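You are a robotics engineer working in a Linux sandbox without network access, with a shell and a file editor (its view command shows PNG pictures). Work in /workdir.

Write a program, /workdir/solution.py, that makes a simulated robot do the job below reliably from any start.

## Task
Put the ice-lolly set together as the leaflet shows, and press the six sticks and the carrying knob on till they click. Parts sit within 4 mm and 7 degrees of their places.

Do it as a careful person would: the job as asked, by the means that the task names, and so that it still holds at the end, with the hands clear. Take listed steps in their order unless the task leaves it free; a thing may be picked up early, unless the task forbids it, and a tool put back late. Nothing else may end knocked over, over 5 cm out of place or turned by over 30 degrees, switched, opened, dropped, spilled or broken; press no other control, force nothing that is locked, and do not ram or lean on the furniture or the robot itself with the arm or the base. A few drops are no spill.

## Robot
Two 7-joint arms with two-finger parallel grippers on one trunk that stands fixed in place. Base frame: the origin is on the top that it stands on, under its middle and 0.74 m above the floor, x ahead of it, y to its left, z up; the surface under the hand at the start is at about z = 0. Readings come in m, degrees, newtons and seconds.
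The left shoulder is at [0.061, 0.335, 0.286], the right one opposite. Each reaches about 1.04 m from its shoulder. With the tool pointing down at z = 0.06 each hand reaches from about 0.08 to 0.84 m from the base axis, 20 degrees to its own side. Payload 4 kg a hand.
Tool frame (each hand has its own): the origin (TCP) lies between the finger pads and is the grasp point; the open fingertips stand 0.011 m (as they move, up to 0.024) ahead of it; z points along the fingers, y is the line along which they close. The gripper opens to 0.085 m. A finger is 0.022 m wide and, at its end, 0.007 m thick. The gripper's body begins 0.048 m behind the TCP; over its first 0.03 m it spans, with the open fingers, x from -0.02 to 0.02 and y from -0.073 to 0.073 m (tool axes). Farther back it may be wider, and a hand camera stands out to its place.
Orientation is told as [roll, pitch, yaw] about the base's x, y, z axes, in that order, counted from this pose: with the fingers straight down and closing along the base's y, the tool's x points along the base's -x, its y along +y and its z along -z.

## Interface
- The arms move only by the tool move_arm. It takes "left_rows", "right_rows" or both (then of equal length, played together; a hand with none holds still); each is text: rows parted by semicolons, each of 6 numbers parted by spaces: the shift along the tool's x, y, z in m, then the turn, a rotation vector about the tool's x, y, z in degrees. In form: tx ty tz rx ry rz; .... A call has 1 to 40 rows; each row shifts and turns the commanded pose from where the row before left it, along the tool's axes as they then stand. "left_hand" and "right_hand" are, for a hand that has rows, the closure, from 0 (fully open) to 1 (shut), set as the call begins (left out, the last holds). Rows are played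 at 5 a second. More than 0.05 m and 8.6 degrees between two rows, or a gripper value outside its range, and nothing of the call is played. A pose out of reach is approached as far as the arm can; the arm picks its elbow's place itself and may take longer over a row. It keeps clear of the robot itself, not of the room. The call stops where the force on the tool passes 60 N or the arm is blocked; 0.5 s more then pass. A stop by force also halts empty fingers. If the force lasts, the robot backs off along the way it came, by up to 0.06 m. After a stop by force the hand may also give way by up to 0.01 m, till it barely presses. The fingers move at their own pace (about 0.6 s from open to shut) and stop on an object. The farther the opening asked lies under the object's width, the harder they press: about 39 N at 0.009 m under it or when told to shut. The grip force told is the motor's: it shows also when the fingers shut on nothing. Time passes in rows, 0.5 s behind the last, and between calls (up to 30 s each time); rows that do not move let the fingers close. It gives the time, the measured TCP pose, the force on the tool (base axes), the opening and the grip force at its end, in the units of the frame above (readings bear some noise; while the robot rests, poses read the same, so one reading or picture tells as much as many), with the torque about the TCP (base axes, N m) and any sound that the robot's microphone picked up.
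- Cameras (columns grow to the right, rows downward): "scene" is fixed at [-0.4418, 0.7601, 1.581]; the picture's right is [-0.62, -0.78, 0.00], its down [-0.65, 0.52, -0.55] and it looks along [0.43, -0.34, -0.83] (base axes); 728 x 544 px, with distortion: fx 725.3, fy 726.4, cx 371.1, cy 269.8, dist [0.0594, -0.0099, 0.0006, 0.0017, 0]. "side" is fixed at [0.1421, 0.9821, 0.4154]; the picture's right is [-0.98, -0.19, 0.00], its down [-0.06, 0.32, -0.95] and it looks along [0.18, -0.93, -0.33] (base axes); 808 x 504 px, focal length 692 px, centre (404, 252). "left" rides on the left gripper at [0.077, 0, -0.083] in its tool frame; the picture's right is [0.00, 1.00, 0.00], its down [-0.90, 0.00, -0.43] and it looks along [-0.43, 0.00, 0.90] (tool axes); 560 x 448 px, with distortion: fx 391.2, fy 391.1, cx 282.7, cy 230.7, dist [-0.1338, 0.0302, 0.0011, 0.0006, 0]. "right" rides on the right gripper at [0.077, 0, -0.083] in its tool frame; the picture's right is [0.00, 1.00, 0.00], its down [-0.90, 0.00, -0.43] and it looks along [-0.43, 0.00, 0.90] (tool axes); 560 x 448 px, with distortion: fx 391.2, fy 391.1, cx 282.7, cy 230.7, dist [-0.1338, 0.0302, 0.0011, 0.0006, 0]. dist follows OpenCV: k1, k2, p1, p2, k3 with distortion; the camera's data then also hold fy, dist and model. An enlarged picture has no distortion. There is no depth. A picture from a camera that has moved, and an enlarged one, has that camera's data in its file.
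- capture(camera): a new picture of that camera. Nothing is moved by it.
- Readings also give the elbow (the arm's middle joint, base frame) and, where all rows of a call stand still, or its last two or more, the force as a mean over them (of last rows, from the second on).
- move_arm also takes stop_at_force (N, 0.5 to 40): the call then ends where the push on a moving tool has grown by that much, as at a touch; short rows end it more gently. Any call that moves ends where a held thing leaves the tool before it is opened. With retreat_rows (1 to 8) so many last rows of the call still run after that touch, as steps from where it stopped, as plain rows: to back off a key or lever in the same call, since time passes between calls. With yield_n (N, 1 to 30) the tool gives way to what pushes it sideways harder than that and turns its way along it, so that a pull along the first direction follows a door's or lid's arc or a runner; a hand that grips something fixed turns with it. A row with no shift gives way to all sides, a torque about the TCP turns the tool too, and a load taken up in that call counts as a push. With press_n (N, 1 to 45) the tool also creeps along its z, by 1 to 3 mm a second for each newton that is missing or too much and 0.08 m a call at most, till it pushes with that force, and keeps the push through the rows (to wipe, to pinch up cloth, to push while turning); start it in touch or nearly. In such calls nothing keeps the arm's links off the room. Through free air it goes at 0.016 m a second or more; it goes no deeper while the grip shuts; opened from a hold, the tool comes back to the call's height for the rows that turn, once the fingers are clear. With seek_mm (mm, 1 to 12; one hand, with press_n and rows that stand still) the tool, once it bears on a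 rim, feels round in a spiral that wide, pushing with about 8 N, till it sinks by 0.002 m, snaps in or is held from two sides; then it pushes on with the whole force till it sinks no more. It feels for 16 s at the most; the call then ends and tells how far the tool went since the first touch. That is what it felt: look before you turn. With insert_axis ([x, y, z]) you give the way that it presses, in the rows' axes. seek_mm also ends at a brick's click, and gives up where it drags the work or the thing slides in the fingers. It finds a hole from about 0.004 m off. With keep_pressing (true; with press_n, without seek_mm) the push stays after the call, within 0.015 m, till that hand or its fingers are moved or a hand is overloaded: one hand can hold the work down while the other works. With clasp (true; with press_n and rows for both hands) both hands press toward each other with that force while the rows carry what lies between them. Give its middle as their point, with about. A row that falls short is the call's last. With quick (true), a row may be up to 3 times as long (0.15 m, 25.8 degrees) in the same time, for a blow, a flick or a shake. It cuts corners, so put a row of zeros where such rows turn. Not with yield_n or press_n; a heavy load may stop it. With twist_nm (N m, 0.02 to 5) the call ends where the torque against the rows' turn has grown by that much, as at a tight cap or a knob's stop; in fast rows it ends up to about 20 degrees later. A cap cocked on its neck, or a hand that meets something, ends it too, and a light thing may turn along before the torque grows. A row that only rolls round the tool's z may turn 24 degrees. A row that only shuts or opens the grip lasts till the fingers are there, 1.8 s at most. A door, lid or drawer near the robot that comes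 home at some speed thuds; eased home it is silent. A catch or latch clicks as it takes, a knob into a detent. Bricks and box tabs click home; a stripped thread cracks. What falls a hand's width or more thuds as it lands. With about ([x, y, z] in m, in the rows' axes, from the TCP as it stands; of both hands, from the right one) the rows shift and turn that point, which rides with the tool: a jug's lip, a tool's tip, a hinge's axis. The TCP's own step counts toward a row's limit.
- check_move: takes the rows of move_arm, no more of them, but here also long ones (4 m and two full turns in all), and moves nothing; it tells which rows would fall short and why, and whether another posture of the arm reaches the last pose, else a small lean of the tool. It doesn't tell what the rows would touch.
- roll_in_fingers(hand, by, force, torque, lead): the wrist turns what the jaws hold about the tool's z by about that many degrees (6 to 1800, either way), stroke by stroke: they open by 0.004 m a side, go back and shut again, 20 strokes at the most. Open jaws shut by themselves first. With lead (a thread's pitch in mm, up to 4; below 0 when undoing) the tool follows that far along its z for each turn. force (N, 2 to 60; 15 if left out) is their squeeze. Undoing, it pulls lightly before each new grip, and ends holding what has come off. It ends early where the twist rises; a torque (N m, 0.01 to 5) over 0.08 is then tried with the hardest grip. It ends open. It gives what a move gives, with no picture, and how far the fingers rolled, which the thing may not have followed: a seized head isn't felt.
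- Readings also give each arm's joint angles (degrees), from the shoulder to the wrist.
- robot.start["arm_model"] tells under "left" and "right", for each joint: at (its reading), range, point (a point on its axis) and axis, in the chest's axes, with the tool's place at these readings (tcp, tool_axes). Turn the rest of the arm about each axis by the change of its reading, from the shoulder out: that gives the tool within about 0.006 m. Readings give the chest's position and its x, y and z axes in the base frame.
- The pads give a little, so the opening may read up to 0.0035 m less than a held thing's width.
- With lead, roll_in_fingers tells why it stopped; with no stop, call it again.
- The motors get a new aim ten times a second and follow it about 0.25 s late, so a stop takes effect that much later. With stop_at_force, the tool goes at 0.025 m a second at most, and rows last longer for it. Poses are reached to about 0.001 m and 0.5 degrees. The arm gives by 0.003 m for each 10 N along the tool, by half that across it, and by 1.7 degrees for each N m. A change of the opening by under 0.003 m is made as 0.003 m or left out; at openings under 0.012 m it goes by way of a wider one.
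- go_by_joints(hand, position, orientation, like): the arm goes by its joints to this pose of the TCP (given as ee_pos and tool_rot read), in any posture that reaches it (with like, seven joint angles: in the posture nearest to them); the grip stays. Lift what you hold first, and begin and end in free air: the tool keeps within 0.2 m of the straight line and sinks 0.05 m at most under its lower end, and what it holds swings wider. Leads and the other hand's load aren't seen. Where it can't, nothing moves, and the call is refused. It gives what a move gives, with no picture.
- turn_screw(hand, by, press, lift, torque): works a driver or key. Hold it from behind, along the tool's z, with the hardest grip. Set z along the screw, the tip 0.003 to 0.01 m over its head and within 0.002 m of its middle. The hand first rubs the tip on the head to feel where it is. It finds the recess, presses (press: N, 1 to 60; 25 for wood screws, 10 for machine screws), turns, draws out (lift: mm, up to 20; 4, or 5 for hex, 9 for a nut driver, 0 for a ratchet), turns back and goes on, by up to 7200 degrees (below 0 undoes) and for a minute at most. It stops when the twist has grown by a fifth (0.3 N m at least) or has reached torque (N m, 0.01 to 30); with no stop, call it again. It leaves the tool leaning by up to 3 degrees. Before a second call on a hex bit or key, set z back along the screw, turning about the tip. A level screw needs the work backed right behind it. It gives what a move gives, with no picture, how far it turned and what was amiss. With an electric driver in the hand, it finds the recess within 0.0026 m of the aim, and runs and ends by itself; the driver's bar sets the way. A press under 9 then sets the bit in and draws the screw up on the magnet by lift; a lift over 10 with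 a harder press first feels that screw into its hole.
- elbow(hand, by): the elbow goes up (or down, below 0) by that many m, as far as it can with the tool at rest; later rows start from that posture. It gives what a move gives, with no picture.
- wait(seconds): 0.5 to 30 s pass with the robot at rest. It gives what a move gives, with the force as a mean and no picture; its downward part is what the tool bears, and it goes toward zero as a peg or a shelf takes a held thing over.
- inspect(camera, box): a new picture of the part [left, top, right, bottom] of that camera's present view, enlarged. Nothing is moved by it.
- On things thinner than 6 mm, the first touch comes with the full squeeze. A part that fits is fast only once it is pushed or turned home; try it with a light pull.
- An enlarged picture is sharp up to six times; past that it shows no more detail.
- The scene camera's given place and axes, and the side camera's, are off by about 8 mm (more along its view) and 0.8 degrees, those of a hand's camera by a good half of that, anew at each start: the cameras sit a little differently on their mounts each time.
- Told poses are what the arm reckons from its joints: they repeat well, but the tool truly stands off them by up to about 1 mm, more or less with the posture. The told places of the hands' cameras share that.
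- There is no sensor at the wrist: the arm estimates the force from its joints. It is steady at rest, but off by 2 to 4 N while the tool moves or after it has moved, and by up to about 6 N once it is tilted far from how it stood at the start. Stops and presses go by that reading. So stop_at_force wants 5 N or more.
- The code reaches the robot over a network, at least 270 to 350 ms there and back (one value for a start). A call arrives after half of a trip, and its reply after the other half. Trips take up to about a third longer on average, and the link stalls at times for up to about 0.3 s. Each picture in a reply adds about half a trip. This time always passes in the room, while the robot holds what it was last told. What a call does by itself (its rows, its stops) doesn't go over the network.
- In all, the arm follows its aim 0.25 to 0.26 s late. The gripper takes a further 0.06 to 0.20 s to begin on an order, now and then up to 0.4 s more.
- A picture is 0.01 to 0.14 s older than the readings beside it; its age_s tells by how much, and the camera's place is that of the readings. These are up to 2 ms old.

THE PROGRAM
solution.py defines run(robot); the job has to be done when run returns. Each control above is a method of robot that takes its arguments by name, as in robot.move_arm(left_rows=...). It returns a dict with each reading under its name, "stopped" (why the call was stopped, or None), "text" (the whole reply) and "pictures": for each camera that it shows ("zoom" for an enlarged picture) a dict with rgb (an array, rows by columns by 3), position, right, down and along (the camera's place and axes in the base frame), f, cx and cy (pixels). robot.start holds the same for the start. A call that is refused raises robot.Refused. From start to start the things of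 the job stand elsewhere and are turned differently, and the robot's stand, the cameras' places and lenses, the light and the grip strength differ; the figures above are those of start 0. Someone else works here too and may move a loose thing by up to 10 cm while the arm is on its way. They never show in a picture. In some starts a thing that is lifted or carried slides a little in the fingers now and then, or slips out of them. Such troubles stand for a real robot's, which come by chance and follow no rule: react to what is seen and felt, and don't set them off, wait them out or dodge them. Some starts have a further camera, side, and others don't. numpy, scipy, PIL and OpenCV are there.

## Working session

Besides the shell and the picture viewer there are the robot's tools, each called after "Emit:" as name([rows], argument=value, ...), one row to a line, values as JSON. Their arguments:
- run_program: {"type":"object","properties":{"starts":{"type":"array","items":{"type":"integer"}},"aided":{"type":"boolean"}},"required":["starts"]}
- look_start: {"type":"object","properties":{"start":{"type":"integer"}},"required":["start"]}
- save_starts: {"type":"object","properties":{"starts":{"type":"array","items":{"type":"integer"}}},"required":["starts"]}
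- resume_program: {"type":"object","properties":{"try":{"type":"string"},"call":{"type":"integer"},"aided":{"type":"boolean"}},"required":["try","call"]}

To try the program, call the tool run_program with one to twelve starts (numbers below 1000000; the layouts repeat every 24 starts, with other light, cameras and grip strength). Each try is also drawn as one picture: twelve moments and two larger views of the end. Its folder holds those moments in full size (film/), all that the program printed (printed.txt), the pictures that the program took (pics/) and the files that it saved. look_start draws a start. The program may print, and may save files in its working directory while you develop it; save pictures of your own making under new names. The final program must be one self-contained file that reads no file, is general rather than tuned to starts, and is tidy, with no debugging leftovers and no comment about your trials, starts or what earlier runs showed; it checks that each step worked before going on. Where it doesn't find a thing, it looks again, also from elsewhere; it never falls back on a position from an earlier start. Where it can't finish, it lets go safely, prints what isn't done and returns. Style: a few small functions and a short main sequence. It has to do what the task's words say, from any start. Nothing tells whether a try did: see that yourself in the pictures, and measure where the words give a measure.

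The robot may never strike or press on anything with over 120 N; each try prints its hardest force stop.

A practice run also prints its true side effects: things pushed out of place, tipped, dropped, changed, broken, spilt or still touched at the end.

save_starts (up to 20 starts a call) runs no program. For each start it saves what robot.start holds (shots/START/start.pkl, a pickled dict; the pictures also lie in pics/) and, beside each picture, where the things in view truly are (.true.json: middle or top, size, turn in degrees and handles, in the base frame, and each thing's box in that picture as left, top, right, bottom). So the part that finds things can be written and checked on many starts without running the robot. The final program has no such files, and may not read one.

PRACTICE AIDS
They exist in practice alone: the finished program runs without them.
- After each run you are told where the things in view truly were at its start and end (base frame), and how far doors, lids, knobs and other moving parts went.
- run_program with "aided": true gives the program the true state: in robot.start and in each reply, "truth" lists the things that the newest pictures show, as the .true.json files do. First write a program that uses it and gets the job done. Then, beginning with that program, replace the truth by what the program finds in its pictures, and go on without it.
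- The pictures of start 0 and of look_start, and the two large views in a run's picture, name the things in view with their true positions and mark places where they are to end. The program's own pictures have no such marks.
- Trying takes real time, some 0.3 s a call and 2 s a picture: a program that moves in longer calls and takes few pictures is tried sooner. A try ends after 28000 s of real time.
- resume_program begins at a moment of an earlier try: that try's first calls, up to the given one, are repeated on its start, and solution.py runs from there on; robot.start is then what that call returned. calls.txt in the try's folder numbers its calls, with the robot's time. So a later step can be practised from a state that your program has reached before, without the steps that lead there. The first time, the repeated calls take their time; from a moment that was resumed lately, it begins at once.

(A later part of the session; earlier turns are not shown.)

```bash
cd /workdir; cat src/c_arm.py
```

```text
# ---------------------------------------------------------------- arms

UPPER_ARM, FOREARM, WRIST = 420.8, 314.4, 309.5
FULL_OPENING = 85.3
TOOL_DOWN = np.diag([-1.0, 1, -1, 1])
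CAMERA_IN_TOOL = frame(77, 0, -83, pitch=-25.5) @ frame(yaw=90)
JOINT_SIGNS = {'left': [-1, 1, 1, 1, 1, 1, 1], 'right': [1, 1, -1, 1, -1, 1, -1]}
JOINT_LOW, JOINT_HIGH = [-100, -60, -1, 15, -95, 18, -160], [100, 110, 1, 141, 95, 112, 160]
LIMBS = [Shape([loft([circle(62, -50, count=8), circle(radius, length + 45, count=8)])], 25)
         for length, radius in ((UPPER_ARM, 62), (FOREARM, 48))]
WRIST_SHAPE = Shape([loft([circle(r, z, count=8) for r, z in ((49, -355), (49, -200), (40, -140), (40, -95))]),
                     box((30, 84), (-42, 42), (-170, -140)), box((-56, -30), (-24, 24), (-119, -80)),
                     prism([(38, -126), (74, -115), (100, -102), (90, -80), (62, -94), (38, -114)], 14)], 8)


def fingertip(opening):
    """How far the fingertips stand ahead of the TCP."""
    return np.sqrt(57.5 ** 2 - (opening / 2 - 5.5) ** 2) - 33


@lru_cache(None)
def finger_shape(opening):
    tip, half = fingertip(opening), opening / 2
    link = [(8, -92), (62 + half / 4, -92), (66 + half / 4, -75), (half + 33, tip - 42), (half + 15, tip - 34),
            (half, tip - 37), (8, -48)]
    parts = [box((-15, 15), (-9, 9), (-92, -48))]
    for side in (1, -1):
        parts += [box((-11, 11), (side * half, side * (half + 7)), (tip - 38, tip)),
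                  box((-9, 9), (side * (half + 7), side * (half + 14)), (tip - 37, tip - 6)),
                  prism(link, 19, frame(yaw=90 * side))]
    return Shape(parts, 4)


def pointing(start, end):
    """A pose at start whose z axis runs to end."""
    x, y, z = end - start
    return frame(*start, pitch=np.degrees(np.arctan2(np.hypot(x, y), z)), yaw=np.degrees(np.arctan2(y, x)))


def straight(start, end, stride=48, turn=8.3):
    """Poses along a straight line, near enough to each other to be rows."""
    step = step_between(start, end)
    count = int(max(norm(step[:3]) / stride, norm(step[3:]) / turn)) + 1
    return [start @ motion(step * (i + 1) / count) for i in range(count)]


class Arm:
    """One arm with its gripper and camera. All its moves keep the elbow up and the wrist bent."""

    def __init__(self, cell, side):
        self.cell, self.side = cell, side
        self.outward = 1 if side == 'left' else -1
        self.shoulder = np.array([60, 330 * self.outward, 285.7])
        self.home = frame(330, 65 + 445 * self.outward, 270, yaw=180) @ TOOL_DOWN
        self.camera_error = np.eye(4)
        self.held = None  # the part in the fingers, with its pose in the tool's frame

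    def read(self, name):
        return np.array(self.cell.reply[f'{self.side}_{name}'], float)

    @property
    def pose(self):
        return frame(*self.read('ee_pos') * 1000, *self.read('tool_rot')) @ TOOL_DOWN

    @property
    def opening(self):
        return float(self.read('width')) * 1000

    def joints_for(self, pose):
        """The joint angles that put the tool there, whether or not they are in range."""
        x, y, z = apply(pose, (0, 0, -WRIST)) - self.shoulder
        span = np.clip(norm([x, y, z]), UPPER_ARM - FOREARM + 1, UPPER_ARM + FOREARM - 1)
        bend = np.arccos((span ** 2 - UPPER_ARM ** 2 - FOREARM ** 2) / (2 * UPPER_ARM * FOREARM))
        lean = np.arctan2(np.hypot(x, y), z) - np.arcsin(FOREARM * np.sin(bend) / span)
        swing, lean, bend = np.degrees([np.arctan2(y, x), lean, bend])
        wrist = inv(frame(pitch=lean + bend, yaw=swing)) @ pose @ frame(yaw=180)
        return np.r_[swing, lean, 0, bend, Rotation.from_matrix(wrist[:3, :3]).as_euler('ZYZ', degrees=True)]

    def links_at(self, joints):
        """The poses of the upper arm, the forearm and the tool."""
        upper = frame(*self.shoulder, pitch=joints[1], yaw=joints[0])
        fore = upper @ frame(z=UPPER_ARM, pitch=joints[3])
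        hand = fore @ frame(z=FOREARM, pitch=joints[5], yaw=joints[4])
        return upper, fore, hand @ frame(z=WRIST, yaw=joints[6] + 180)

    def reaches(self, *poses):
        return all(np.all((JOINT_LOW < joints) & (joints < JOINT_HIGH)) for joints in map(self.joints_for, poses))

    def bodies(self, pose=None, opening=None):
        """The arm's bodies as they stand, or as they would with the tool at that pose."""
        if pose is None:
            pose, elbow = self.pose, self.read('elbow') * 1000
        else:
            elbow = self.links_at(self.joints_for(pose))[1][:3, 3]
        return [Body(finger_shape(round(min(FULL_OPENING, opening or self.opening))), pose),
                Body(WRIST_SHAPE, pose), Body(LIMBS[0], pointing(self.shoulder, elbow)),
                Body(LIMBS[1], pointing(elbow, apply(pose, (0, 0, -WRIST))))]

    def load(self, pose=None):
        """The held part, if any, where it is with the tool at that pose."""
        return [self.held.at((self.pose if pose is None else pose) @ self.held.pose)] if self.held else []

    def play(self, poses, opening=None, **options):
        """Take the tool through these poses; gives the reason if it was stopped."""
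        rows = [step_between(a, b) / [1000, 1000, 1000, 1, 1, 1] for a, b in zip([self.pose] + poses, poses)]
        if opening is not None:
            options[f'{self.side}_hand'] = float(np.clip((FULL_OPENING - opening) / 86, 0, 1))
        for first in range(0, len(rows), 40):
            options[f'{self.side}_rows'] = ';'.join(' '.join(f'{value:.5f}' for value in row)
                                                    for row in rows[first:first + 40])
            if stopped := self.cell.call('move_arm', **options)['stopped']:
                return stopped

    def follow(self, poses, opening=None):
        """A move through free air."""
        if stopped := self.play(poses, opening):
            raise Setback(f'the {self.side} arm was stopped: {stopped}')

    def slide(self, goal, opening=None, stride=30):
        self.follow(straight(self.pose, goal, stride), opening)

    def feel(self, goal):
        """Go slowly towards the pose; tells whether a touch ended the move."""
        return self.play(straight(self.pose, goal), stop_at_force=9)

    def press(self, force):
        """Push straight down with that force."""
        self.play([self.pose] * 12, press_n=force, insert_axis=(-self.pose[2, :3]).tolist())

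    def swing(self, pose):
        """Go to the pose by the joints, which also brings the elbow to where it is reckoned with; or else by rows."""
        rotation = Rotation.from_matrix((pose @ TOOL_DOWN)[:3, :3])
        try:
            stopped = self.cell.call('go_by_joints', hand=self.side, position=(pose[:3, 3] / 1000).tolist(),
                                     orientation=rotation.as_euler('xyz', degrees=True).tolist(),
                                     like=(self.joints_for(pose) * JOINT_SIGNS[self.side]).tolist())['stopped']
        except Refusal:
            stopped = self.play(self.sweep([self.pose, pose], 2))
        if stopped:
            raise Setback(f'the {self.side} arm was stopped: {stopped}')

    def sweep(self, stops, stride):
        """Poses through the stops, with the joints turning evenly and none by more than the stride at a time."""
        joints = [self.joints_for(stop) for stop in stops]
        return [self.links_at(each)[2] for first, last in zip(joints, joints[1:])
                for each in np.linspace(first, last, int(abs(last - first).max() / stride) + 2)[1:]]

    def routes(self, start, goal, opening):
        """Stops for the swing between a lift from the start and a descent to the goal; low and direct ones first."""
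        def raised(pose, floor):
            return frame(z=max(0, floor - lowest(self.bodies(pose, opening)[:2] + self.load(pose)))) @ pose

        if norm(step_between(start, goal)) < 50:
            yield [start, goal]
        halfway = self.links_at((self.joints_for(start) + self.joints_for(goal)) / 2)[2]
        places = sorted(product((190, 270, 350, 440), np.arange(-150, 451, 150) * self.outward),
                        key=lambda place: norm(place - halfway[:2, 3]))
        detours = [[frame(*(place - pose[:2, 3])) @ pose] for place in places for pose in (halfway, start, goal)]
        for vias, floor in product([[]] + detours, (115, 150, 185, 220)):
            stops = [raised(stop, floor) for stop in (start, *vias, goal)]
            if self.reaches(*stops[np.allclose(stops[0], start):]):
                yield stops

    def plan_travel(self, goal, opening):
        """The first route that keeps well clear of everything, or else the one that keeps clearest."""
        start, obstacles = self.pose, self.cell.obstacles(self)

        def room(pose):
            bodies = self.bodies(pose, opening) + self.load(pose)
            return min(clearance(bodies, obstacles, 25), lowest(bodies))

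        def lack(stops, bound):
            ends, worst = [(stop[:3, 3], room(stop) - 2) for stop in (stops[0], stops[-1])], 0
            for pose in self.sweep(stops, 3):
                space = room(pose)
                worst = max(worst, min(22, *(there + norm(pose[:3, 3] - end) / 8 for end, there in ends)) - space)
                if worst >= bound or space < min(7, *(there for _, there in ends)):
                    return np.inf
            return worst if keeps_room(start, stops[0]) and keeps_room(goal, stops[-1]) else np.inf

        def keeps_room(end, above):
            return min(map(room, straight(end, above, 30))) > min(7, room(end) - 2)

        best = np.inf, None
        for number, stops in enumerate(self.routes(start, goal, opening)):
            if number / 15 >= best[0]:
                break
            best = min(best, (number / 15 + lack(stops, best[0]), stops), key=lambda option: option[0])
        if not best[1]:
            raise Setback(f'the {self.side} arm has no clear way')
        return best[1]

    def travel(self, goal, opening=None):
        """Go to a pose by a clear way."""
        stops = self.plan_travel(goal, max(self.opening, opening or 0))
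        if not alike(self.pose, stops[0], 1, 1):
            self.slide(stops[0])
        for pose in self.sweep(stops, 50):
            self.swing(pose)
        self.slide(goal, opening)

    def open_to(self, opening):
        self.play([self.pose], opening)

    def let_go(self, gap):
        self.held = None
        self.open_to(self.opening + gap)

    def withdraw(self, gap):
        """Let go and draw the hand back along its fingers."""
        self.let_go(gap)
        self.slide(self.pose @ frame(z=-70))

    def grip(self, body, width):
        """Shut the fingers on a part of that width; tells whether they found it."""
        self.open_to(0)
        if max(1, width - 6.5) < self.opening < width + 3:
            self.held = body.at(inv(self.pose) @ body.pose)
        return self.held is not None

    def go_home(self):
        if not alike(self.pose, self.home, 5, 5):
            self.travel(self.home)

    def capture(self):
        return View(self.cell.robot.capture(camera=self.side)['pictures'][self.side], self)
```

```bash
cd /workdir; cat src/d_cell.py
```

```text
# ---------------------------------------------------------------- the table and what is on it

PART_COUNTS = {RACK: 1, YELLOW_MOULD: 3, PINK_MOULD: 3, KNOB: 1, GREEN_STICK: 3, WHITE_STICK: 3}
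# Places on the table to look at, with the hand's yaw and outward tilt.
SURVEY = {'left': [((480, 420), 180, 20), ((240, 450), 190, 0), ((200, 190), 150, 0), ((480, 170), 170, 20)],
          'right': [((480, -330), 180, 20), ((230, -350), 180, 0), ((200, -90), 210, 0), ((480, -80), 190, 20)]}


def viewpoint(point, distance, yaw, tilt):
    """The tool pose from which the camera has the point in the middle of its picture."""
    pose = frame(yaw=yaw) @ TOOL_DOWN @ frame(pitch=tilt)
    return frame(*(point - apply(pose @ CAMERA_IN_TOOL, (0, 0, distance)))) @ pose


def room(front, right):
    """The walls, the cabinet on the front wall, the robot's mast and the feet of its arms."""
    walls = [box((front, front + 99), (-700, 800), (0, 999)), box((-200, 800), (right - 99, right), (0, 999)),
             box((front - 230, front), (-700, 800), (680, 999))]
    robot = [box((-150, 75), (-32, 32), (70, 106)), box((-250, 22), (-25, 25), (106, 999))] + [
        loft([circle(50, z, at, 12) for z in (0, top)]) for at, top in (((0, 0), 75), ((60, 330), 180), ((60, -330), 180))]
    return [Body(Shape([part], spacing)) for parts, spacing in ((walls, 60), (robot, 15)) for part in parts]


class Cell:
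    """The robot and what it knows of its table."""

    def __init__(self, robot):
        self.robot, self.reply = robot, robot.start
        self.arms = [Arm(self, 'right'), Arm(self, 'left')]
        self.room = room(640, -475)
        self.stand = None
        self.fixtures = []  # the leaflet, the blocks, the board under the rack
        self.loose = []     # parts that wait on the table
        self.built = []     # parts in their places, with their poses in the stand's frame
        self.tried = []     # poses of the tool at which the present part was taken or laid down
        self.source = None  # the pose from which the present part was taken
        self.lost_at = []   # where a part that slipped out was last held
        self.wary = False   # whether the present part has met with a setback
        self.surveys = self.clicks = 0

    def call(self, name, **arguments):
        try:
            self.reply = getattr(self.robot, name)(**arguments)
        except self.robot.Refused as refusal:
            raise Refusal(f'{name} was refused: {refusal}') from refusal
        if 'left the tool' in (self.reply['stopped'] or ''):
            raise Setback('a part slipped out of the fingers')
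        self.clicks += any(sound in self.reply['text'] for sound in ('snap', 'click'))
        return self.reply

    def partner(self, arm):
        return self.arms[arm is self.arms[0]]

    def assembly(self):
        return [self.stand] + [part.at(self.stand.pose @ part.pose) for part in self.built] if self.stand else []

    def things(self, without=None):
        return [body for body in self.assembly() + self.fixtures + self.loose if body is not without]

    def obstacles(self, arm):
        other = self.partner(arm)
        return self.room + self.things() + other.bodies() + ([] if arm.held else other.load())

    def misgiving(self, pose):
        """The cost of trying a pose of the tool once more."""
        return 40 * sum(norm(pose[:3, 3] - other[:3, 3]) < 15 and alike(pose, other, 15, 10) for other in self.tried)

    def look(self, arm, point, distance, yaw, tilt):
        arm.travel(viewpoint(np.array(point), distance, yaw, tilt), None if arm.held else FULL_OPENING)
        return arm.capture()

    def survey_with(self, arm):
        """Pictures of the arm's half of the table, each time from somewhat other places."""
        shift, turn, steeper = [((0, 0), 0, 0), ((-20, 45), 20, 8), ((10, -45), -20, 4)][self.surveys % 3]
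        return [self.look(arm, (*np.add(point, shift), 0), 385, yaw + turn, min(22, tilt + steeper))
                for point, yaw, tilt in SURVEY[arm.side]]

    def look_from(self, arm, point, yaw, tilt, space):
        """A picture of the point from as near as leaves the arm that much space, in a list; or else an empty list."""
        for distance in 250, 310, 370:
            pose = viewpoint(point, distance, yaw, tilt)
            if arm.reaches(pose) and clearance(arm.bodies(pose, FULL_OPENING), self.obstacles(arm), space) == space:
                return [self.look(arm, point, distance, yaw, tilt)]
        return []

    def look_round(self, point):
        """Close pictures of a place from as many sides as an arm can get to."""
        arm, turn = self.arms[int(point[1] > 0)], 15 * (self.surveys % 3 - 1)
        self.partner(arm).go_home()
        return [view for yaw, tilt in ((50, 0), (115, 0), (180, 20), (245, 0), (310, 0))
                for view in self.look_from(arm, point, yaw + turn, tilt, 20)]

    def look_across(self, holder):
        """A picture of a held part from the side, taken by the free hand, in a list; or else an empty list."""
        arm, views = self.partner(holder), []
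        for tilt, turn in product((-25, -10), (110, 70, 90)):
            views = views or self.look_from(arm, holder.load()[0].centre, 180 + turn * arm.outward, tilt, 30)
        arm.go_home()
        return views

    def calibrate(self, arm, views):
        """Find the stand, and from pictures all round it the true place of the arm's camera."""
        rough = [fit(guess, [view], [], LEVEL, (10, 6, 4)) for view in views[2:]
                 for guess in resting_guesses(STAND, np.eye(4), [view], [], TABLE, 1)]
        if not rough:
            raise Setback('the stand is not in sight')
        centre = max(rough, key=lambda body: max(support(body, [view], []) for view in views)).pose[:3, 3]
        close = [self.look(arm, centre + (0, 0, 40), 310, 180 + turn * arm.outward, tilt)
                 for turn, tilt in ((0, 18), (55, 5), (-45, -5), (-100, 10))]
        starts = resting_guesses(STAND, np.eye(4), close[:1], [], TABLE, 1)
        for guess in starts:
            self.stand = fit(guess, views + close, [], LEVEL, (14, 14, 10, 10, 7, 5, 3, 2, 1.5, 1.5, 1), calibrate=True)
        if not starts or min(support(self.stand, [view], []) for view in close) < LIKELY:
            arm.camera_error = np.eye(4)
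            raise Setback(f'the {arm.side} camera could not be calibrated')
        if self.stand.pose[0, 1] < 0:
            self.stand = self.stand.at(self.stand.pose @ frame(yaw=180))

    def explore(self):
        """Calibrate both cameras, then find the room, the fixtures and the parts."""
        views = []
        for arm in self.arms:
            views += self.survey_with(arm)
            self.calibrate(arm, views[-4:])
            arm.go_home()
        x, y = self.stand.pose[:2, 3]
        self.fixtures, self.loose = [], []
        for kind, region in ((LEAFLET, ((x + 90, x + 240), (y - 120, y + 120))), (STICK_BLOCK, TABLE), (MOULD_BLOCK, TABLE)):
            found = find(kind, views, self.things(), kind.rests, region)
            if not found:
                raise Setback(f'the {kind.name} was not found')
            self.fixtures.append(found)
        self.room = room(table_edge(views, self.things(), 0, np.arange(600, 780), (-450, 600)) + 2,
                         table_edge(views, self.things(), 1, np.arange(-660, -480), (100, 620)) - 5)
        for kind, count in PART_COUNTS.items():
            self.loose += best_of(resting_fits(kind, views, self.things(), count, kind.rests), views, self.things(), count)
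        self.fixtures += [Body(Shape([box((-120, 120), (-62, 62), (-rack.pose[2, 3], -2))], 4), rack.pose)
                          for rack in self.loose if rack.kind is RACK and rack.pose[2, 3] > 5]

    def survey(self):
        """Look over the whole table again."""
        self.surveys += 1
        views = []
        for arm in self.arms:
            self.partner(arm).go_home()
            views += self.survey_with(arm)
        self.locate_assembly(views, search=True)
        self.loose = [found for part in self.loose if (found := refit(part, views, self.things(part), RESTING))]
        for kind in filter(self.missing, PART_COUNTS):
            hints = [part.centre for part in self.search(kind, views)]
            for hint in hints + [place for place in self.lost_at if all(norm(place - hint) > 90 for hint in hints)]:
                views += self.look_round(hint)
            self.loose += self.search(kind, views)

    def search_assembly(self):
        """Look for the stand with a free hand."""
        arm = min(self.arms, key=lambda arm: arm.held is not None)
        self.surveys += 1
        self.partner(arm).go_home()
        self.locate_assembly(self.survey_with(arm), search=True)

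    def search(self, kind, views):
        """The missing parts of the kind, wherever they have fallen, be it into the rack."""
        others, count = self.things(), self.missing(kind)
        slots = [Body(kind.shape, self.stand.pose @ frame(*slot, 20), kind) for slot in SLOTS if kind in MOULDS and self.built]
        fits = [fit(slot, views, others, IN_SLOT, (2, 1.5, 1)) for slot in slots]
        fits += resting_fits(kind, views, others, count, kind.rests) + fallen_fits(kind, views, others, count)
        return best_of(fits, views, others, count)

    def missing(self, kind):
        known = self.loose + self.built + [arm.held for arm in self.arms if arm.held]
        return PART_COUNTS[kind] - sum(part.kind is kind for part in known)

    def locate_assembly(self, views, search=False):
        """Bring the assembly's pose up to date, by the rack once that is on; tells whether it was seen."""
        bodies = self.assembly()
        anchor = bodies[min(1, len(self.built))]
        others = [body for body in bodies if body is not anchor] + self.fixtures + self.loose
        others += [body for arm in self.arms for body in arm.load()]
        found = refit(anchor, views, others, ASSEMBLY_SLACK)
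        if not found and search:
            found = find(anchor.kind, views, self.fixtures, [frame(z=anchor.pose[2, 3])])
        if found:
            turn = 180 if found.pose[:3, 0] @ anchor.pose[:3, 0] < 0 else 0
            self.stand = self.stand.at(found.pose @ frame(yaw=turn) @ inv(anchor.pose) @ self.stand.pose)
        return found is not None
```

```bash
cd /workdir; cat src/e_job.py
```

```text
# ---------------------------------------------------------------- choosing how to hold a part

# Height on the part's axis, how far the fingertips pass it, width, yaws of the closing line, pitches from the axis.
# A part held end on can be set in; one held side on can be passed to the other hand; other grips only move it.
END_ON, SIDE_ON, FROM_ABOVE, FROM_BELOW = ([sign * pitch for pitch in pitches for sign in (1, -1)[:1 + (0 < pitch < 180)]]
    for pitches in ((0, 10, 20, 30), (76, 89, 102, 115, 128), range(0, 101, 20), range(80, 181, 20)))
THIN_WAY, WIDE_WAY, ALL_ROUND = (0, 180), (90, 270), range(0, 360, 30)
MOULD_GRIPS = [(81, 5, 26.9, THIN_WAY, END_ON), (81, 5, 49, WIDE_WAY, END_ON)] + [
    (height, 9, width + height * taper, yaws, SIDE_ON)
    for height in (36, 50, 20) for width, taper, yaws in ((33.8, 0.13, WIDE_WAY), (17.8, 0.1, THIN_WAY))] + [
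    (78, 7, 26.9, THIN_WAY, FROM_ABOVE), (78, 7, 49, WIDE_WAY, FROM_ABOVE),
    (15, 9, 19.8, THIN_WAY, FROM_BELOW), (15, 9, 36, WIDE_WAY, FROM_BELOW)]
STICK_GRIPS = [(20, 12, 9.4, THIN_WAY, END_ON), (2, 9, 48.5, WIDE_WAY, SIDE_ON)] + [
    (height, 7, 9, WIDE_WAY, SIDE_ON) for height in (-22, -33, -44)] + [
    (22, 7, 9.4, THIN_WAY, FROM_ABOVE), (2, 9, 48.5, WIDE_WAY, FROM_ABOVE), (2, 9, 48.5, WIDE_WAY, FROM_BELOW),
    (-38, 7, 9, WIDE_WAY, FROM_BELOW), (-38, 7, 2.4, THIN_WAY, FROM_BELOW)]
GRIPS = {RACK: [(16, 7.5, 20, [s + t for s in WIDE_WAY for t in (0, 15, -15, 30, -30)], END_ON)],
         YELLOW_MOULD: MOULD_GRIPS, PINK_MOULD: MOULD_GRIPS, GREEN_STICK: STICK_GRIPS, WHITE_STICK: STICK_GRIPS,
         KNOB: [(52, 8, 28, ALL_ROUND, END_ON), (8, 7, 17.8, ALL_ROUND, SIDE_ON),
                (52, 6, 28, ALL_ROUND, FROM_ABOVE), (8, 7, 17.8, ALL_ROUND, FROM_BELOW)]}
STANDOFF = 85
DETOUR = 40  # the cost of having to put a part down in the open and take it anew


class Grasp:
    """A pose of the tool in a part's frame."""

    def __init__(self, pose, width, depth, cost, pitches=None):
        self.pose, self.width, self.depth, self.cost = pose, width, depth, cost
        self.end_on, self.moving_only = pitches is END_ON, pitches not in (END_ON, SIDE_ON)


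def grasps(kind):
    for rank, (height, depth, width, yaws, pitches) in enumerate(GRIPS[kind]):
        for yaw, pitch in product(yaws, pitches):
            reach = depth - (11 * abs(np.sin(np.radians(pitch))) if pitches is END_ON else 0) - fingertip(width)
            pose = frame(z=height, yaw=yaw) @ TOOL_DOWN @ frame(pitch=pitch) @ frame(z=reach)
            yield Grasp(pose, width, depth, 3 * rank + (12 if height < 0 else 0), pitches)
    if kind in STICKS:  # by one end of the lid, which gets a stick out from beside a wall
        for face, end, lean, turn in product(THIN_WAY, (1, -1), (0, 15, 30), THIN_WAY):
            pose = frame(yaw=face) @ frame(24 * end, 0, -0.6, roll=90, yaw=-lean * end)
            yield Grasp(pose @ frame(z=-fingertip(8.8), yaw=turn), 8.8, 6, 5)


def skewed(grasp):
    """Grasps a little askew of that one; they get a part out of a corner, but are good for no more."""
    touch = frame(z=fingertip(grasp.width) - grasp.depth)
    for roll, yaw in list(product((0, 15, -15), repeat=2))[1:]:
        yield Grasp(grasp.pose @ touch @ frame(roll=roll, yaw=yaw) @ inv(touch), grasp.width,
                    grasp.depth - grasp.width * abs(roll) / 115, grasp.cost + (abs(roll) + abs(yaw)) / 2)


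def backed(pose, distance):
    return pose @ frame(z=-distance)


def upright(part):
    return part.pose[2, 2] > 0.75


def strain(arm, *poses):
    """How awkward the poses are for the arm; infinite if it cannot take them."""
    if not arm.reaches(*poses):
        return np.inf
    joints = np.array([arm.joints_for(pose) for pose in poses])
    near_limit = np.clip(15 - np.minimum(joints - JOINT_LOW, JOINT_HIGH - joints)[:, 3:], 0, None)
    return near_limit.max() / 3 + (abs(joints[:, [0, 1, 4, 6]]).max(0) / [25, 35, 45, 60]) ** 2 @ np.ones(4)


def crowding(arm, poses, opening, obstacles, least):
    """How tight it is for the arm at those poses; infinite if it has less than the least room."""
    space = 14
    for pose in poses:
        space = clearance(arm.bodies(pose, opening), obstacles, space)
        if space < least:
            return np.inf
    return (14 - space) ** 2 / 5 + 8 * max(0, 4 - space)


def cheapest(options, extra, best=(np.inf, None)):
    """The option of least cost, where each comes with a cost so far and the rest is dear to work out."""
    for cost, *option in sorted(options, key=lambda each: each[0]):
        if cost >= best[0]:
            break
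        best = min(best, (cost + extra(*option), option), key=lambda each: each[0])
    return best


def surroundings(cell, arm, without=None):
    """What the arm has to keep clear of while the other one is at home."""
    other = cell.partner(arm)
    return cell.room + cell.things(without) + other.bodies(other.home)


def plan_setting(cell, arm, seat, tool, width):
    """The cost and the pose for setting a part in its seat, given the tool's pose in the part's frame."""
    goals = [cell.stand.pose @ seat.pose @ frame(yaw=yaw) for yaw in (ALL_ROUND if seat.kind is KNOB else THIN_WAY)]
    options = [(strain(arm, goal @ tool, goal @ frame(z=HOVER[seat.kind]) @ tool), goal) for goal in goals]
    obstacles = surroundings(cell, arm)
    cost, goal = cheapest(options, lambda goal: crowding(arm, [goal @ tool], width + 4, obstacles, 0) / 3)
    return cost, goal and goal[0]


def gripping_pose(cell, part, grasp):
    """The tool's pose for the grasp, drawn back so that the fingers stay off whatever the part lies on."""
    pose = part.pose @ grasp.pose
    fingers = [Body(finger_shape(round(grasp.width)), pose)]
    space = clearance(fingers, cell.things(part), min(2, lowest(fingers) - lowest([part]).clip(0, 2)))
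    return backed(pose, (2 - space) / max(0.1, -pose[2, 2]))


def plan_picking(cell, parts, seat=None):
    """The cost of the best way to take one of the parts, for a seat or just to move it, and that way."""
    def options(choices, gaps):
        for part, grasp in choices:
            if (part.pose @ grasp.pose)[2, 2] < -0.7:
                pose = gripping_pose(cell, part, grasp)
                drawn = norm(step_between(part.pose @ grasp.pose, pose)[:3])
                cost = grasp.cost + 120 * (1 + pose[2, 2]) + 2 * drawn + cell.misgiving(pose)
                cost += DETOUR if seat and grasp.moving_only else 0
                for arm, gap in product(cell.arms, gaps) if drawn < grasp.depth - 2 else ():
                    yield (cost + strain(arm, pose, backed(pose, STANDOFF)) + 10 * (gap < 14),
                           part, arm, grasp, grasp.width + gap, pose)

    def extra(part, arm, grasp, opening, pose):
        cost = crowding(arm, [backed(pose, way) for way in (0, 30, STANDOFF)], opening, surroundings(cell, arm, part), 1)
        if cost < np.inf and seat and grasp.end_on:
            cost += min(DETOUR, plan_setting(cell, arm, seat, grasp.pose, grasp.width)[0])
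        return cost

    square = [(part, grasp) for part in parts for grasp in grasps(part.kind)]
    best = cheapest(options(square, (14, 8)), extra)
    if best[0] > 2 * DETOUR:
        best = cheapest(options([(part, each) for part, grasp in square for each in skewed(grasp)], [14]), extra, best)
    return best


def plan_lifting(cell, arm):
    """Poses that lift the held part: along its axis out of a hole, or with a step aside from under something."""
    def way(aside, full_at=12):
        return [frame(*aside * min(1, height / full_at), height) @ arm.pose for height in (6, 12, 30, 50, 75)]

    def space(aside):
        return min(clearance(arm.bodies(pose)[:2] + arm.load(pose), cell.things(), 4) for pose in way(aside)[1:])

    axis = arm.load()[0].pose[:3, 2]
    if 0.5 < abs(axis[2]) < 0.99 and clearance(arm.load(), cell.things(), 0) < -3:
        return way(50 * axis[:2] / axis[2], 50)
    steps = [] if upright(arm.load()[0]) else [frame(yaw=yaw)[:2, 0] * far for far in (10, 25) for yaw in ALL_ROUND]
    return way(max([np.zeros(2)] + steps, key=lambda aside: space(aside) - norm(aside) / 10))


def plan_handover(cell, giver, seat):
    """The giver's pose and the taker's grasp for passing a part from hand to hand."""
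    taker, options = cell.partner(giver), []
    takes = [grasp for grasp in grasps(seat.kind) if grasp.end_on and grasp.pose[2, 2] < -0.99
             and clearance(giver.bodies()[:2], taker.bodies(giver.load()[0].pose @ grasp.pose, grasp.width + 14)[:2], 3) == 3]
    takes = [(grasp, plan_setting(cell, taker, seat, grasp.pose, grasp.width)[0]) for grasp in takes]
    for x, inward, lean, yaw in product((250, 320), (0, 20), (40, 55), ALL_ROUND):
        part = frame(x, -10, 225) @ frame(pitch=inward) @ frame(roll=lean * giver.outward) @ frame(yaw=yaw)
        offer = part @ inv(giver.held.pose)
        cost = (x - 250) / 20 + strain(giver, offer, backed(offer, 60))
        options += [(cost + later + grasp.cost + strain(taker, part @ grasp.pose, backed(part @ grasp.pose, STANDOFF)),
                     offer, part @ grasp.pose, grasp) for grasp, later in takes if cost < np.inf]

    def extra(offer, take, grasp):
        around = cell.room + cell.things()
        return (crowding(giver, [offer], giver.opening + 14, around, 10)
                + crowding(taker, [take, backed(take, STANDOFF)], grasp.width + 14, around + giver.bodies(offer), 3))

    cost, choice = cheapest(options, extra)
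    if cost == np.inf:
        raise BadHold(f'the {seat.kind.name} cannot be passed to the other hand as it is held')
    return choice[0], choice[2]


def laying_pose(arm):
    """The tool's pose, no more than slightly tilted, that has the held part on the table as near a rest as can be."""
    kind = arm.held.kind
    rests = [(order / 10, rest @ frame(yaw=yaw) @ inv(arm.held.pose)) for order, rest in enumerate(kind.rests)
             for yaw in (range(0, 360, 15) if kind is KNOB else THIN_WAY)]
    tool = min(rests, key=lambda each: each[0] + each[1][2, 2])[1]
    excess = max(0, np.degrees(np.arccos(-tool[2, 2].clip(-1, 1))) - 40)
    tool = motion([0, 0, 0, *excess * unit(np.cross(tool[:3, 2], (0, 0, -1)))]) @ tool
    return frame(*-arm.load(tool)[0].centre[:2], -lowest(arm.load(tool) + arm.bodies(tool)[:1])) @ tool


def plan_putting_down(cell, arm):
    """The tool's pose for laying the held part on an open piece of the table, or else where it came from."""
    tool = laying_pose(arm)
    obstacles = surroundings(cell, arm)
    spots = np.array(list(product(range(170, 580, 40), range(-430, 580, 40), [15])))
    space = np.min([body.distance(spots) for body in obstacles], 0) - arm.held.shape.radius
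    poses = [(frame(*spot[:2], yaw=yaw) @ tool, max(0, 70 - free)) for spot, free in zip(spots, space)
             for yaw in range(0, 360, 45) if free > -arm.held.shape.radius / 3]
    options = [(cramped + strain(arm, pose, frame(z=60) @ pose) + norm(pose[:3, 3] - arm.pose[:3, 3]) / 40
                + cell.misgiving(pose), pose)
               for pose, cramped in poses]
    cost, choice = cheapest(options, lambda pose: crowding(arm, [pose], arm.opening + 14, obstacles, 3)
                            if clearance(arm.load(pose), obstacles, 5) == 5 else np.inf)
    pose = choice[0] if choice else cell.source @ inv(arm.held.pose)
    if not arm.reaches(pose):
        raise Setback(f'there is no room to put the {arm.held.kind.name} down')
    return pose


# ---------------------------------------------------------------- the steps of the job

HOVER = {RACK: 30, YELLOW_MOULD: 85, PINK_MOULD: 85, GREEN_STICK: 66, WHITE_STICK: 66, KNOB: 28}
CLICKING = STICKS + (KNOB,)


def seats():
    """The parts in the leaflet's order, with their poses on the stand, whose y points away from the robot."""
    rows = (YELLOW_MOULD, 40, 20), (PINK_MOULD, -40, 20), (GREEN_STICK, 40, 106), (WHITE_STICK, -40, 106)
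    places = [(kind, frame(x, y, z)) for kind, y, z in rows for x in (0, -66, 66)]
    return [Body(kind.shape, pose, kind) for kind, pose in [(RACK, frame(z=84))] + places + [(KNOB, frame(z=110))]]


def close_in(arm, part, pose, width, opening):
    """Bring the open fingers round the part and shut them; if that fails, draw back."""
    start = arm.pose
    arm.slide(backed(pose, 35), opening)
    if arm.feel(pose) or not arm.grip(part, width):
        arm.open_to(opening)
        arm.slide(start)
        raise Setback(f'the {arm.side} hand did not get hold of the {part.kind.name}')


def candidates(cell, kind):
    """The loose parts of the kind, or only those that are in the way on the rack."""
    if cell.missing(kind):
        cell.survey()
    parts = [part for part in cell.loose if part.kind is kind]
    if not parts:
        raise Setback(f'no {kind.name} was found')
    return [part for part in parts if cell.built and clearance([part], cell.assembly()[1:], 3) < 3] or parts


def look_closely(cell, arm, part):
    """Bring a loose part's pose up to date before the fingers go for it; gives it as it is now."""
    views = [arm.capture()]
    cell.loose.remove(part)
    seen = refit(part, views, cell.things(), CLOSE_UP)
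    if not seen or support(seen, views, cell.things()) < SURE:
        near = [(place - 70, place + 70) for place in part.centre[:2]]
        fits = ([seen] if seen else []) + resting_fits(part.kind, views, cell.things(), 1, part.kind.rests, near)
        seen = max(fits, key=lambda each: merit(each, views, cell.things()) + 0.06 * (each is seen), default=None)
    if not seen or support(seen, views, cell.things()) < LIKELY:
        raise Setback(f'the {part.kind.name} is not where it was')
    cell.loose.append(seen)
    return seen


def pick_up(cell, parts, seat=None):
    """Take one of the parts, for a seat or just to move it; gives the arm that holds it."""
    for arm in cell.arms:
        if arm.held:
            put_down(cell, arm)
    cost, choice = plan_picking(cell, parts, seat)
    if cost == np.inf:
        cell.loose = [part for part in cell.loose if part not in parts]
        raise Setback(f'no {parts[0].kind.name} can be taken hold of')
    part, arm, grasp, opening, pose = choice
    cell.partner(arm).go_home()
    cell.tried.append(pose)
    arm.travel(backed(pose, STANDOFF), opening + 25)
    part = look_closely(cell, arm, part)
    planned, pose = pose, gripping_pose(cell, part, grasp)
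    if not alike(pose, planned, 15, 15) or not arm.reaches(pose) or crowding(
            arm, [pose], opening, surroundings(cell, arm, part), -1) == np.inf:
        raise Setback(f'the {part.kind.name} lies otherwise than it seemed')
    close_in(arm, part, pose, grasp.width, opening)
    cell.loose.remove(part)
    cell.source = part.pose
    arm.follow(plan_lifting(cell, arm))
    if seat and grasp.moving_only:
        raise BadHold(f'the {part.kind.name} has to be laid down in the open first')
    return arm


def put_down(cell, arm):
    """Lay the held part on an open piece of the table."""
    pose = plan_putting_down(cell, arm)
    cell.partner(arm).go_home()
    cell.tried.append(pose)
    arm.travel(frame(z=35) @ pose)
    arm.feel(frame(z=-1) @ pose)
    cell.loose += arm.load(pose)
    arm.withdraw(14)


def make_room(cell):
    """Move lying parts into the open that would be hard to get at once the set stands."""
    later = copy(cell)
    later.loose = []
    for part in [part for part in cell.loose if not upright(part)]:
        later.built = [seat for seat in seats() if part.kind in STICKS or seat.kind not in CLICKING]
        if plan_picking(later, [part], seats()[0])[0] > plan_picking(cell, [part])[0] + DETOUR:
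            put_down(cell, pick_up(cell, [part]))


def check_hold(cell, arm, views):
    """Measure how the part sits in the fingers; where a single picture leaves doubt, the free hand takes another."""
    part, pivot = arm.load()[0], arm.pose @ frame(z=12)
    seen = refit(part, views, cell.things(), IN_HAND, pivot)
    if len(views) == 1 and (cell.wary or not seen or not alike(seen.pose, part.pose, 7, 5)):
        seen = refit(part, views + cell.look_across(arm), cell.things(), IN_HAND, pivot)
    if not seen:
        raise Setback(f'the {part.kind.name} cannot be made out in the {arm.side} hand')
    arm.held = seen.at(inv(arm.pose) @ seen.pose)


def hand_over(cell, giver, seat):
    """Pass a part that is held from the side to the other hand, which takes it by its top; gives that arm."""
    taker = cell.partner(giver)
    offer, grasp = plan_handover(cell, giver, seat)
    giver.travel(offer)
    taker.travel(backed(giver.load()[0].pose @ grasp.pose, STANDOFF), grasp.width + 40)
    views = [taker.capture(), giver.capture()]
    check_hold(cell, giver, views)
    part = fit(giver.load()[0], views[:1], [], OFFERED, (2, 1.2, 0.8))
    close_in(taker, part, part.pose @ grasp.pose, grasp.width, grasp.width + 14)
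    giver.withdraw(18)
    giver.go_home()
    return taker


def check_stand(cell, arm):
    """Look with the free hand whether the stand is still in its place, since the rack hides it from the other."""
    view = cell.look(arm, cell.stand.pose[:3, 3] + (0, 70 * arm.outward, 20), 340, 180 + 70 * arm.outward, 5)
    seen = refit(cell.stand, [view], cell.things(cell.stand) + cell.partner(arm).load(), ASSEMBLY_SLACK)
    arm.go_home()
    if not seen or not alike(seen.pose, cell.stand.pose, 4, 2):
        raise Moved('the stand is not where it was')


def target(cell, seat, view):
    """Where the part has to go; a stick goes by its own mould, which has some play in the rack."""
    if cell.built and not cell.locate_assembly([view]):
        raise Moved('the rack is not where it was')
    goal = cell.stand.pose @ seat.pose
    for mould in cell.assembly() if seat.kind in STICKS else ():
        if norm(apply(mould.pose, (0, 0, 86)) - goal[:3, 3]) < 5:
            others = [body for body in cell.things() if not np.allclose(body.pose, mould.pose)] + view.arm.load()
            goal = fit(mould, [view], others, IN_SLOT, (2, 1.5, 1, 0.8)).pose @ frame(z=86)
    return goal


def line_up(cell, arm, seat):
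    """Bring the held part right over its seat; gives the pose that it has to go down to."""
    cost, goal = plan_setting(cell, arm, seat, inv(arm.held.pose), arm.opening)
    if cost == np.inf:
        raise BadHold(f'the {seat.kind.name} cannot be set in as it is held')
    turn, hover = inv(cell.stand.pose @ seat.pose) @ goal, frame(z=HOVER[seat.kind])
    cell.partner(arm).go_home()
    arm.travel(goal @ hover @ inv(arm.held.pose))
    if seat.kind is RACK:
        check_stand(cell, cell.partner(arm))
    for _ in range(3):
        view = arm.capture()
        check_hold(cell, arm, [view])
        goal = target(cell, seat, view) @ turn
        settled = alike(goal @ hover, arm.load()[0].pose, 2.5, 2.5)
        arm.slide(goal @ hover @ inv(arm.held.pose), stride=10)
        if settled:
            break
    return goal


def lower(arm, goal, short):
    """Lower the held part to the goal, nudging it where it catches; tells whether it got near enough."""
    for tries, nudge in enumerate(((0, 0), (0, 0), (0, 1.8), (0, -1.8), (1.8, 0), (-1.8, 0))):
        if tries > 1:
            arm.slide(goal @ frame(*nudge, height + 3) @ inv(arm.held.pose))
        arm.feel(goal @ frame(*nudge, 0.5) @ inv(arm.held.pose))
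        height = step_between(goal, arm.load()[0].pose)[2]
        if height < short:
            return True
    return False


def click_home(cell, arm, clicks):
    """Press the held part down till it has clicked since that count; tells whether it did."""
    for force in 32, 44:
        if cell.clicks == clicks:
            arm.press(force)
    return cell.clicks > clicks


def set_in(cell, arm, seat):
    """Lower the held part into its seat, press it till it clicks if it has to, and let go."""
    goal = line_up(cell, arm, seat)
    above, clicks, clicking = arm.pose, cell.clicks, seat.kind in CLICKING
    if not lower(arm, goal, 8 if clicking else 3) or clicking and not click_home(cell, arm, clicks):
        arm.slide(above)
        raise Setback(f'the {seat.kind.name} did not go home in its seat')
    arm.let_go(7)
    cell.built.append(seat)
    arm.slide(frame(z=35) @ arm.pose)
    arm.slide(backed(frame(z=20) @ arm.pose, 30), arm.opening + 35)


def confirm(cell, seat):
    """Make sure that the part last set in is seen in its seat; if it is not, it counts as loose again."""
    arm, views = min(cell.arms, key=lambda arm: norm(arm.pose[:3, 3] - cell.stand.centre)), []
    for yaw in None, 150, 210:
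        views.append(cell.look(arm, cell.assembly()[-1].centre, 260, yaw, 15) if yaw else arm.capture())
        located = seat.kind is RACK or cell.locate_assembly(views)
        *others, expected = cell.fixtures + cell.loose + cell.assembly()
        seen = refit(expected, views, others, CLOSE_UP)
        if located and seen and alike(seen.pose, expected.pose, 3.5, 5):
            return
    if not located:
        raise Moved('the rack is not where it was')
    cell.built.remove(seat)
    cell.loose += [seen] if seen else []
    raise Setback(f'the {seat.kind.name} does not sit in its place')


def fill(cell, seat):
    """Bring one part into its seat."""
    if seat not in cell.built:
        holders = [arm for arm in cell.arms if arm.held and arm.held.kind is seat.kind]
        arm = holders[0] if holders else pick_up(cell, candidates(cell, seat.kind), seat)
        set_in(cell, arm if arm.held.pose[2, 2] < -0.7 else hand_over(cell, arm, seat), seat)
    confirm(cell, seat)
    cell.tried, cell.lost_at, cell.wary = [], [], False


def recover(cell, keep):
    """After a setback: note what the hands still hold, and send free ones home; a part may be kept in the hand."""
    cell.call('wait', seconds=0.5)
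    cell.wary = True
    for arm in cell.arms:
        if arm.held and arm.opening < 1:
            below = arm.load()[0].centre
            cell.lost_at, arm.held = [np.r_[below[:2], min(below[2], 50)]], None
    if all(arm.held for arm in cell.arms):
        max(cell.arms, key=lambda arm: arm.held.pose[2, 2]).withdraw(18)
    for arm in sorted(cell.arms, key=lambda arm: arm.held is not None):
        if not arm.held:
            arm.go_home()
        elif not keep:
            put_down(cell, arm)


def persist(cell, step, *arguments, tries=14):
    """Do a step, trying again after setbacks; tells whether it was done."""
    setback = None
    for attempt in range(tries):
        try:
            if setback:
                recover(cell, keep=attempt % 3 and not isinstance(setback, BadHold))
            if isinstance(setback, Moved):
                cell.search_assembly()
            step(cell, *arguments)
            return True
        except Setback as latest:
            print(setback := latest)
    return False


def leave_off(cell):
    """Have the hands empty and clear; a part that cannot be taken to an open place is set down where it is."""
    if not persist(cell, recover, False, tries=3):
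        for arm in cell.arms:
            if arm.held:
                arm.feel(frame(z=-lowest(arm.load())) @ arm.pose)
                arm.withdraw(14)


def get_ready(cell):
    """Bring the arms into their working posture and get to know the table."""
    right, left = cell.arms
    left.slide(frame(*(left.home - left.pose)[:3, 3]) @ left.pose)
    left.swing(left.home)
    right.swing(right.home)
    cell.explore()


def run(robot):
    cell, todo = Cell(robot), seats()
    if persist(cell, get_ready, tries=3):
        persist(cell, make_room, tries=3)
        while todo and persist(cell, fill, todo[0]):
            todo.pop(0)
    persist(cell, leave_off, tries=1)
    print('Not done: ' + ', '.join(seat.kind.name for seat in todo) if todo else 'The set is put together.')
```

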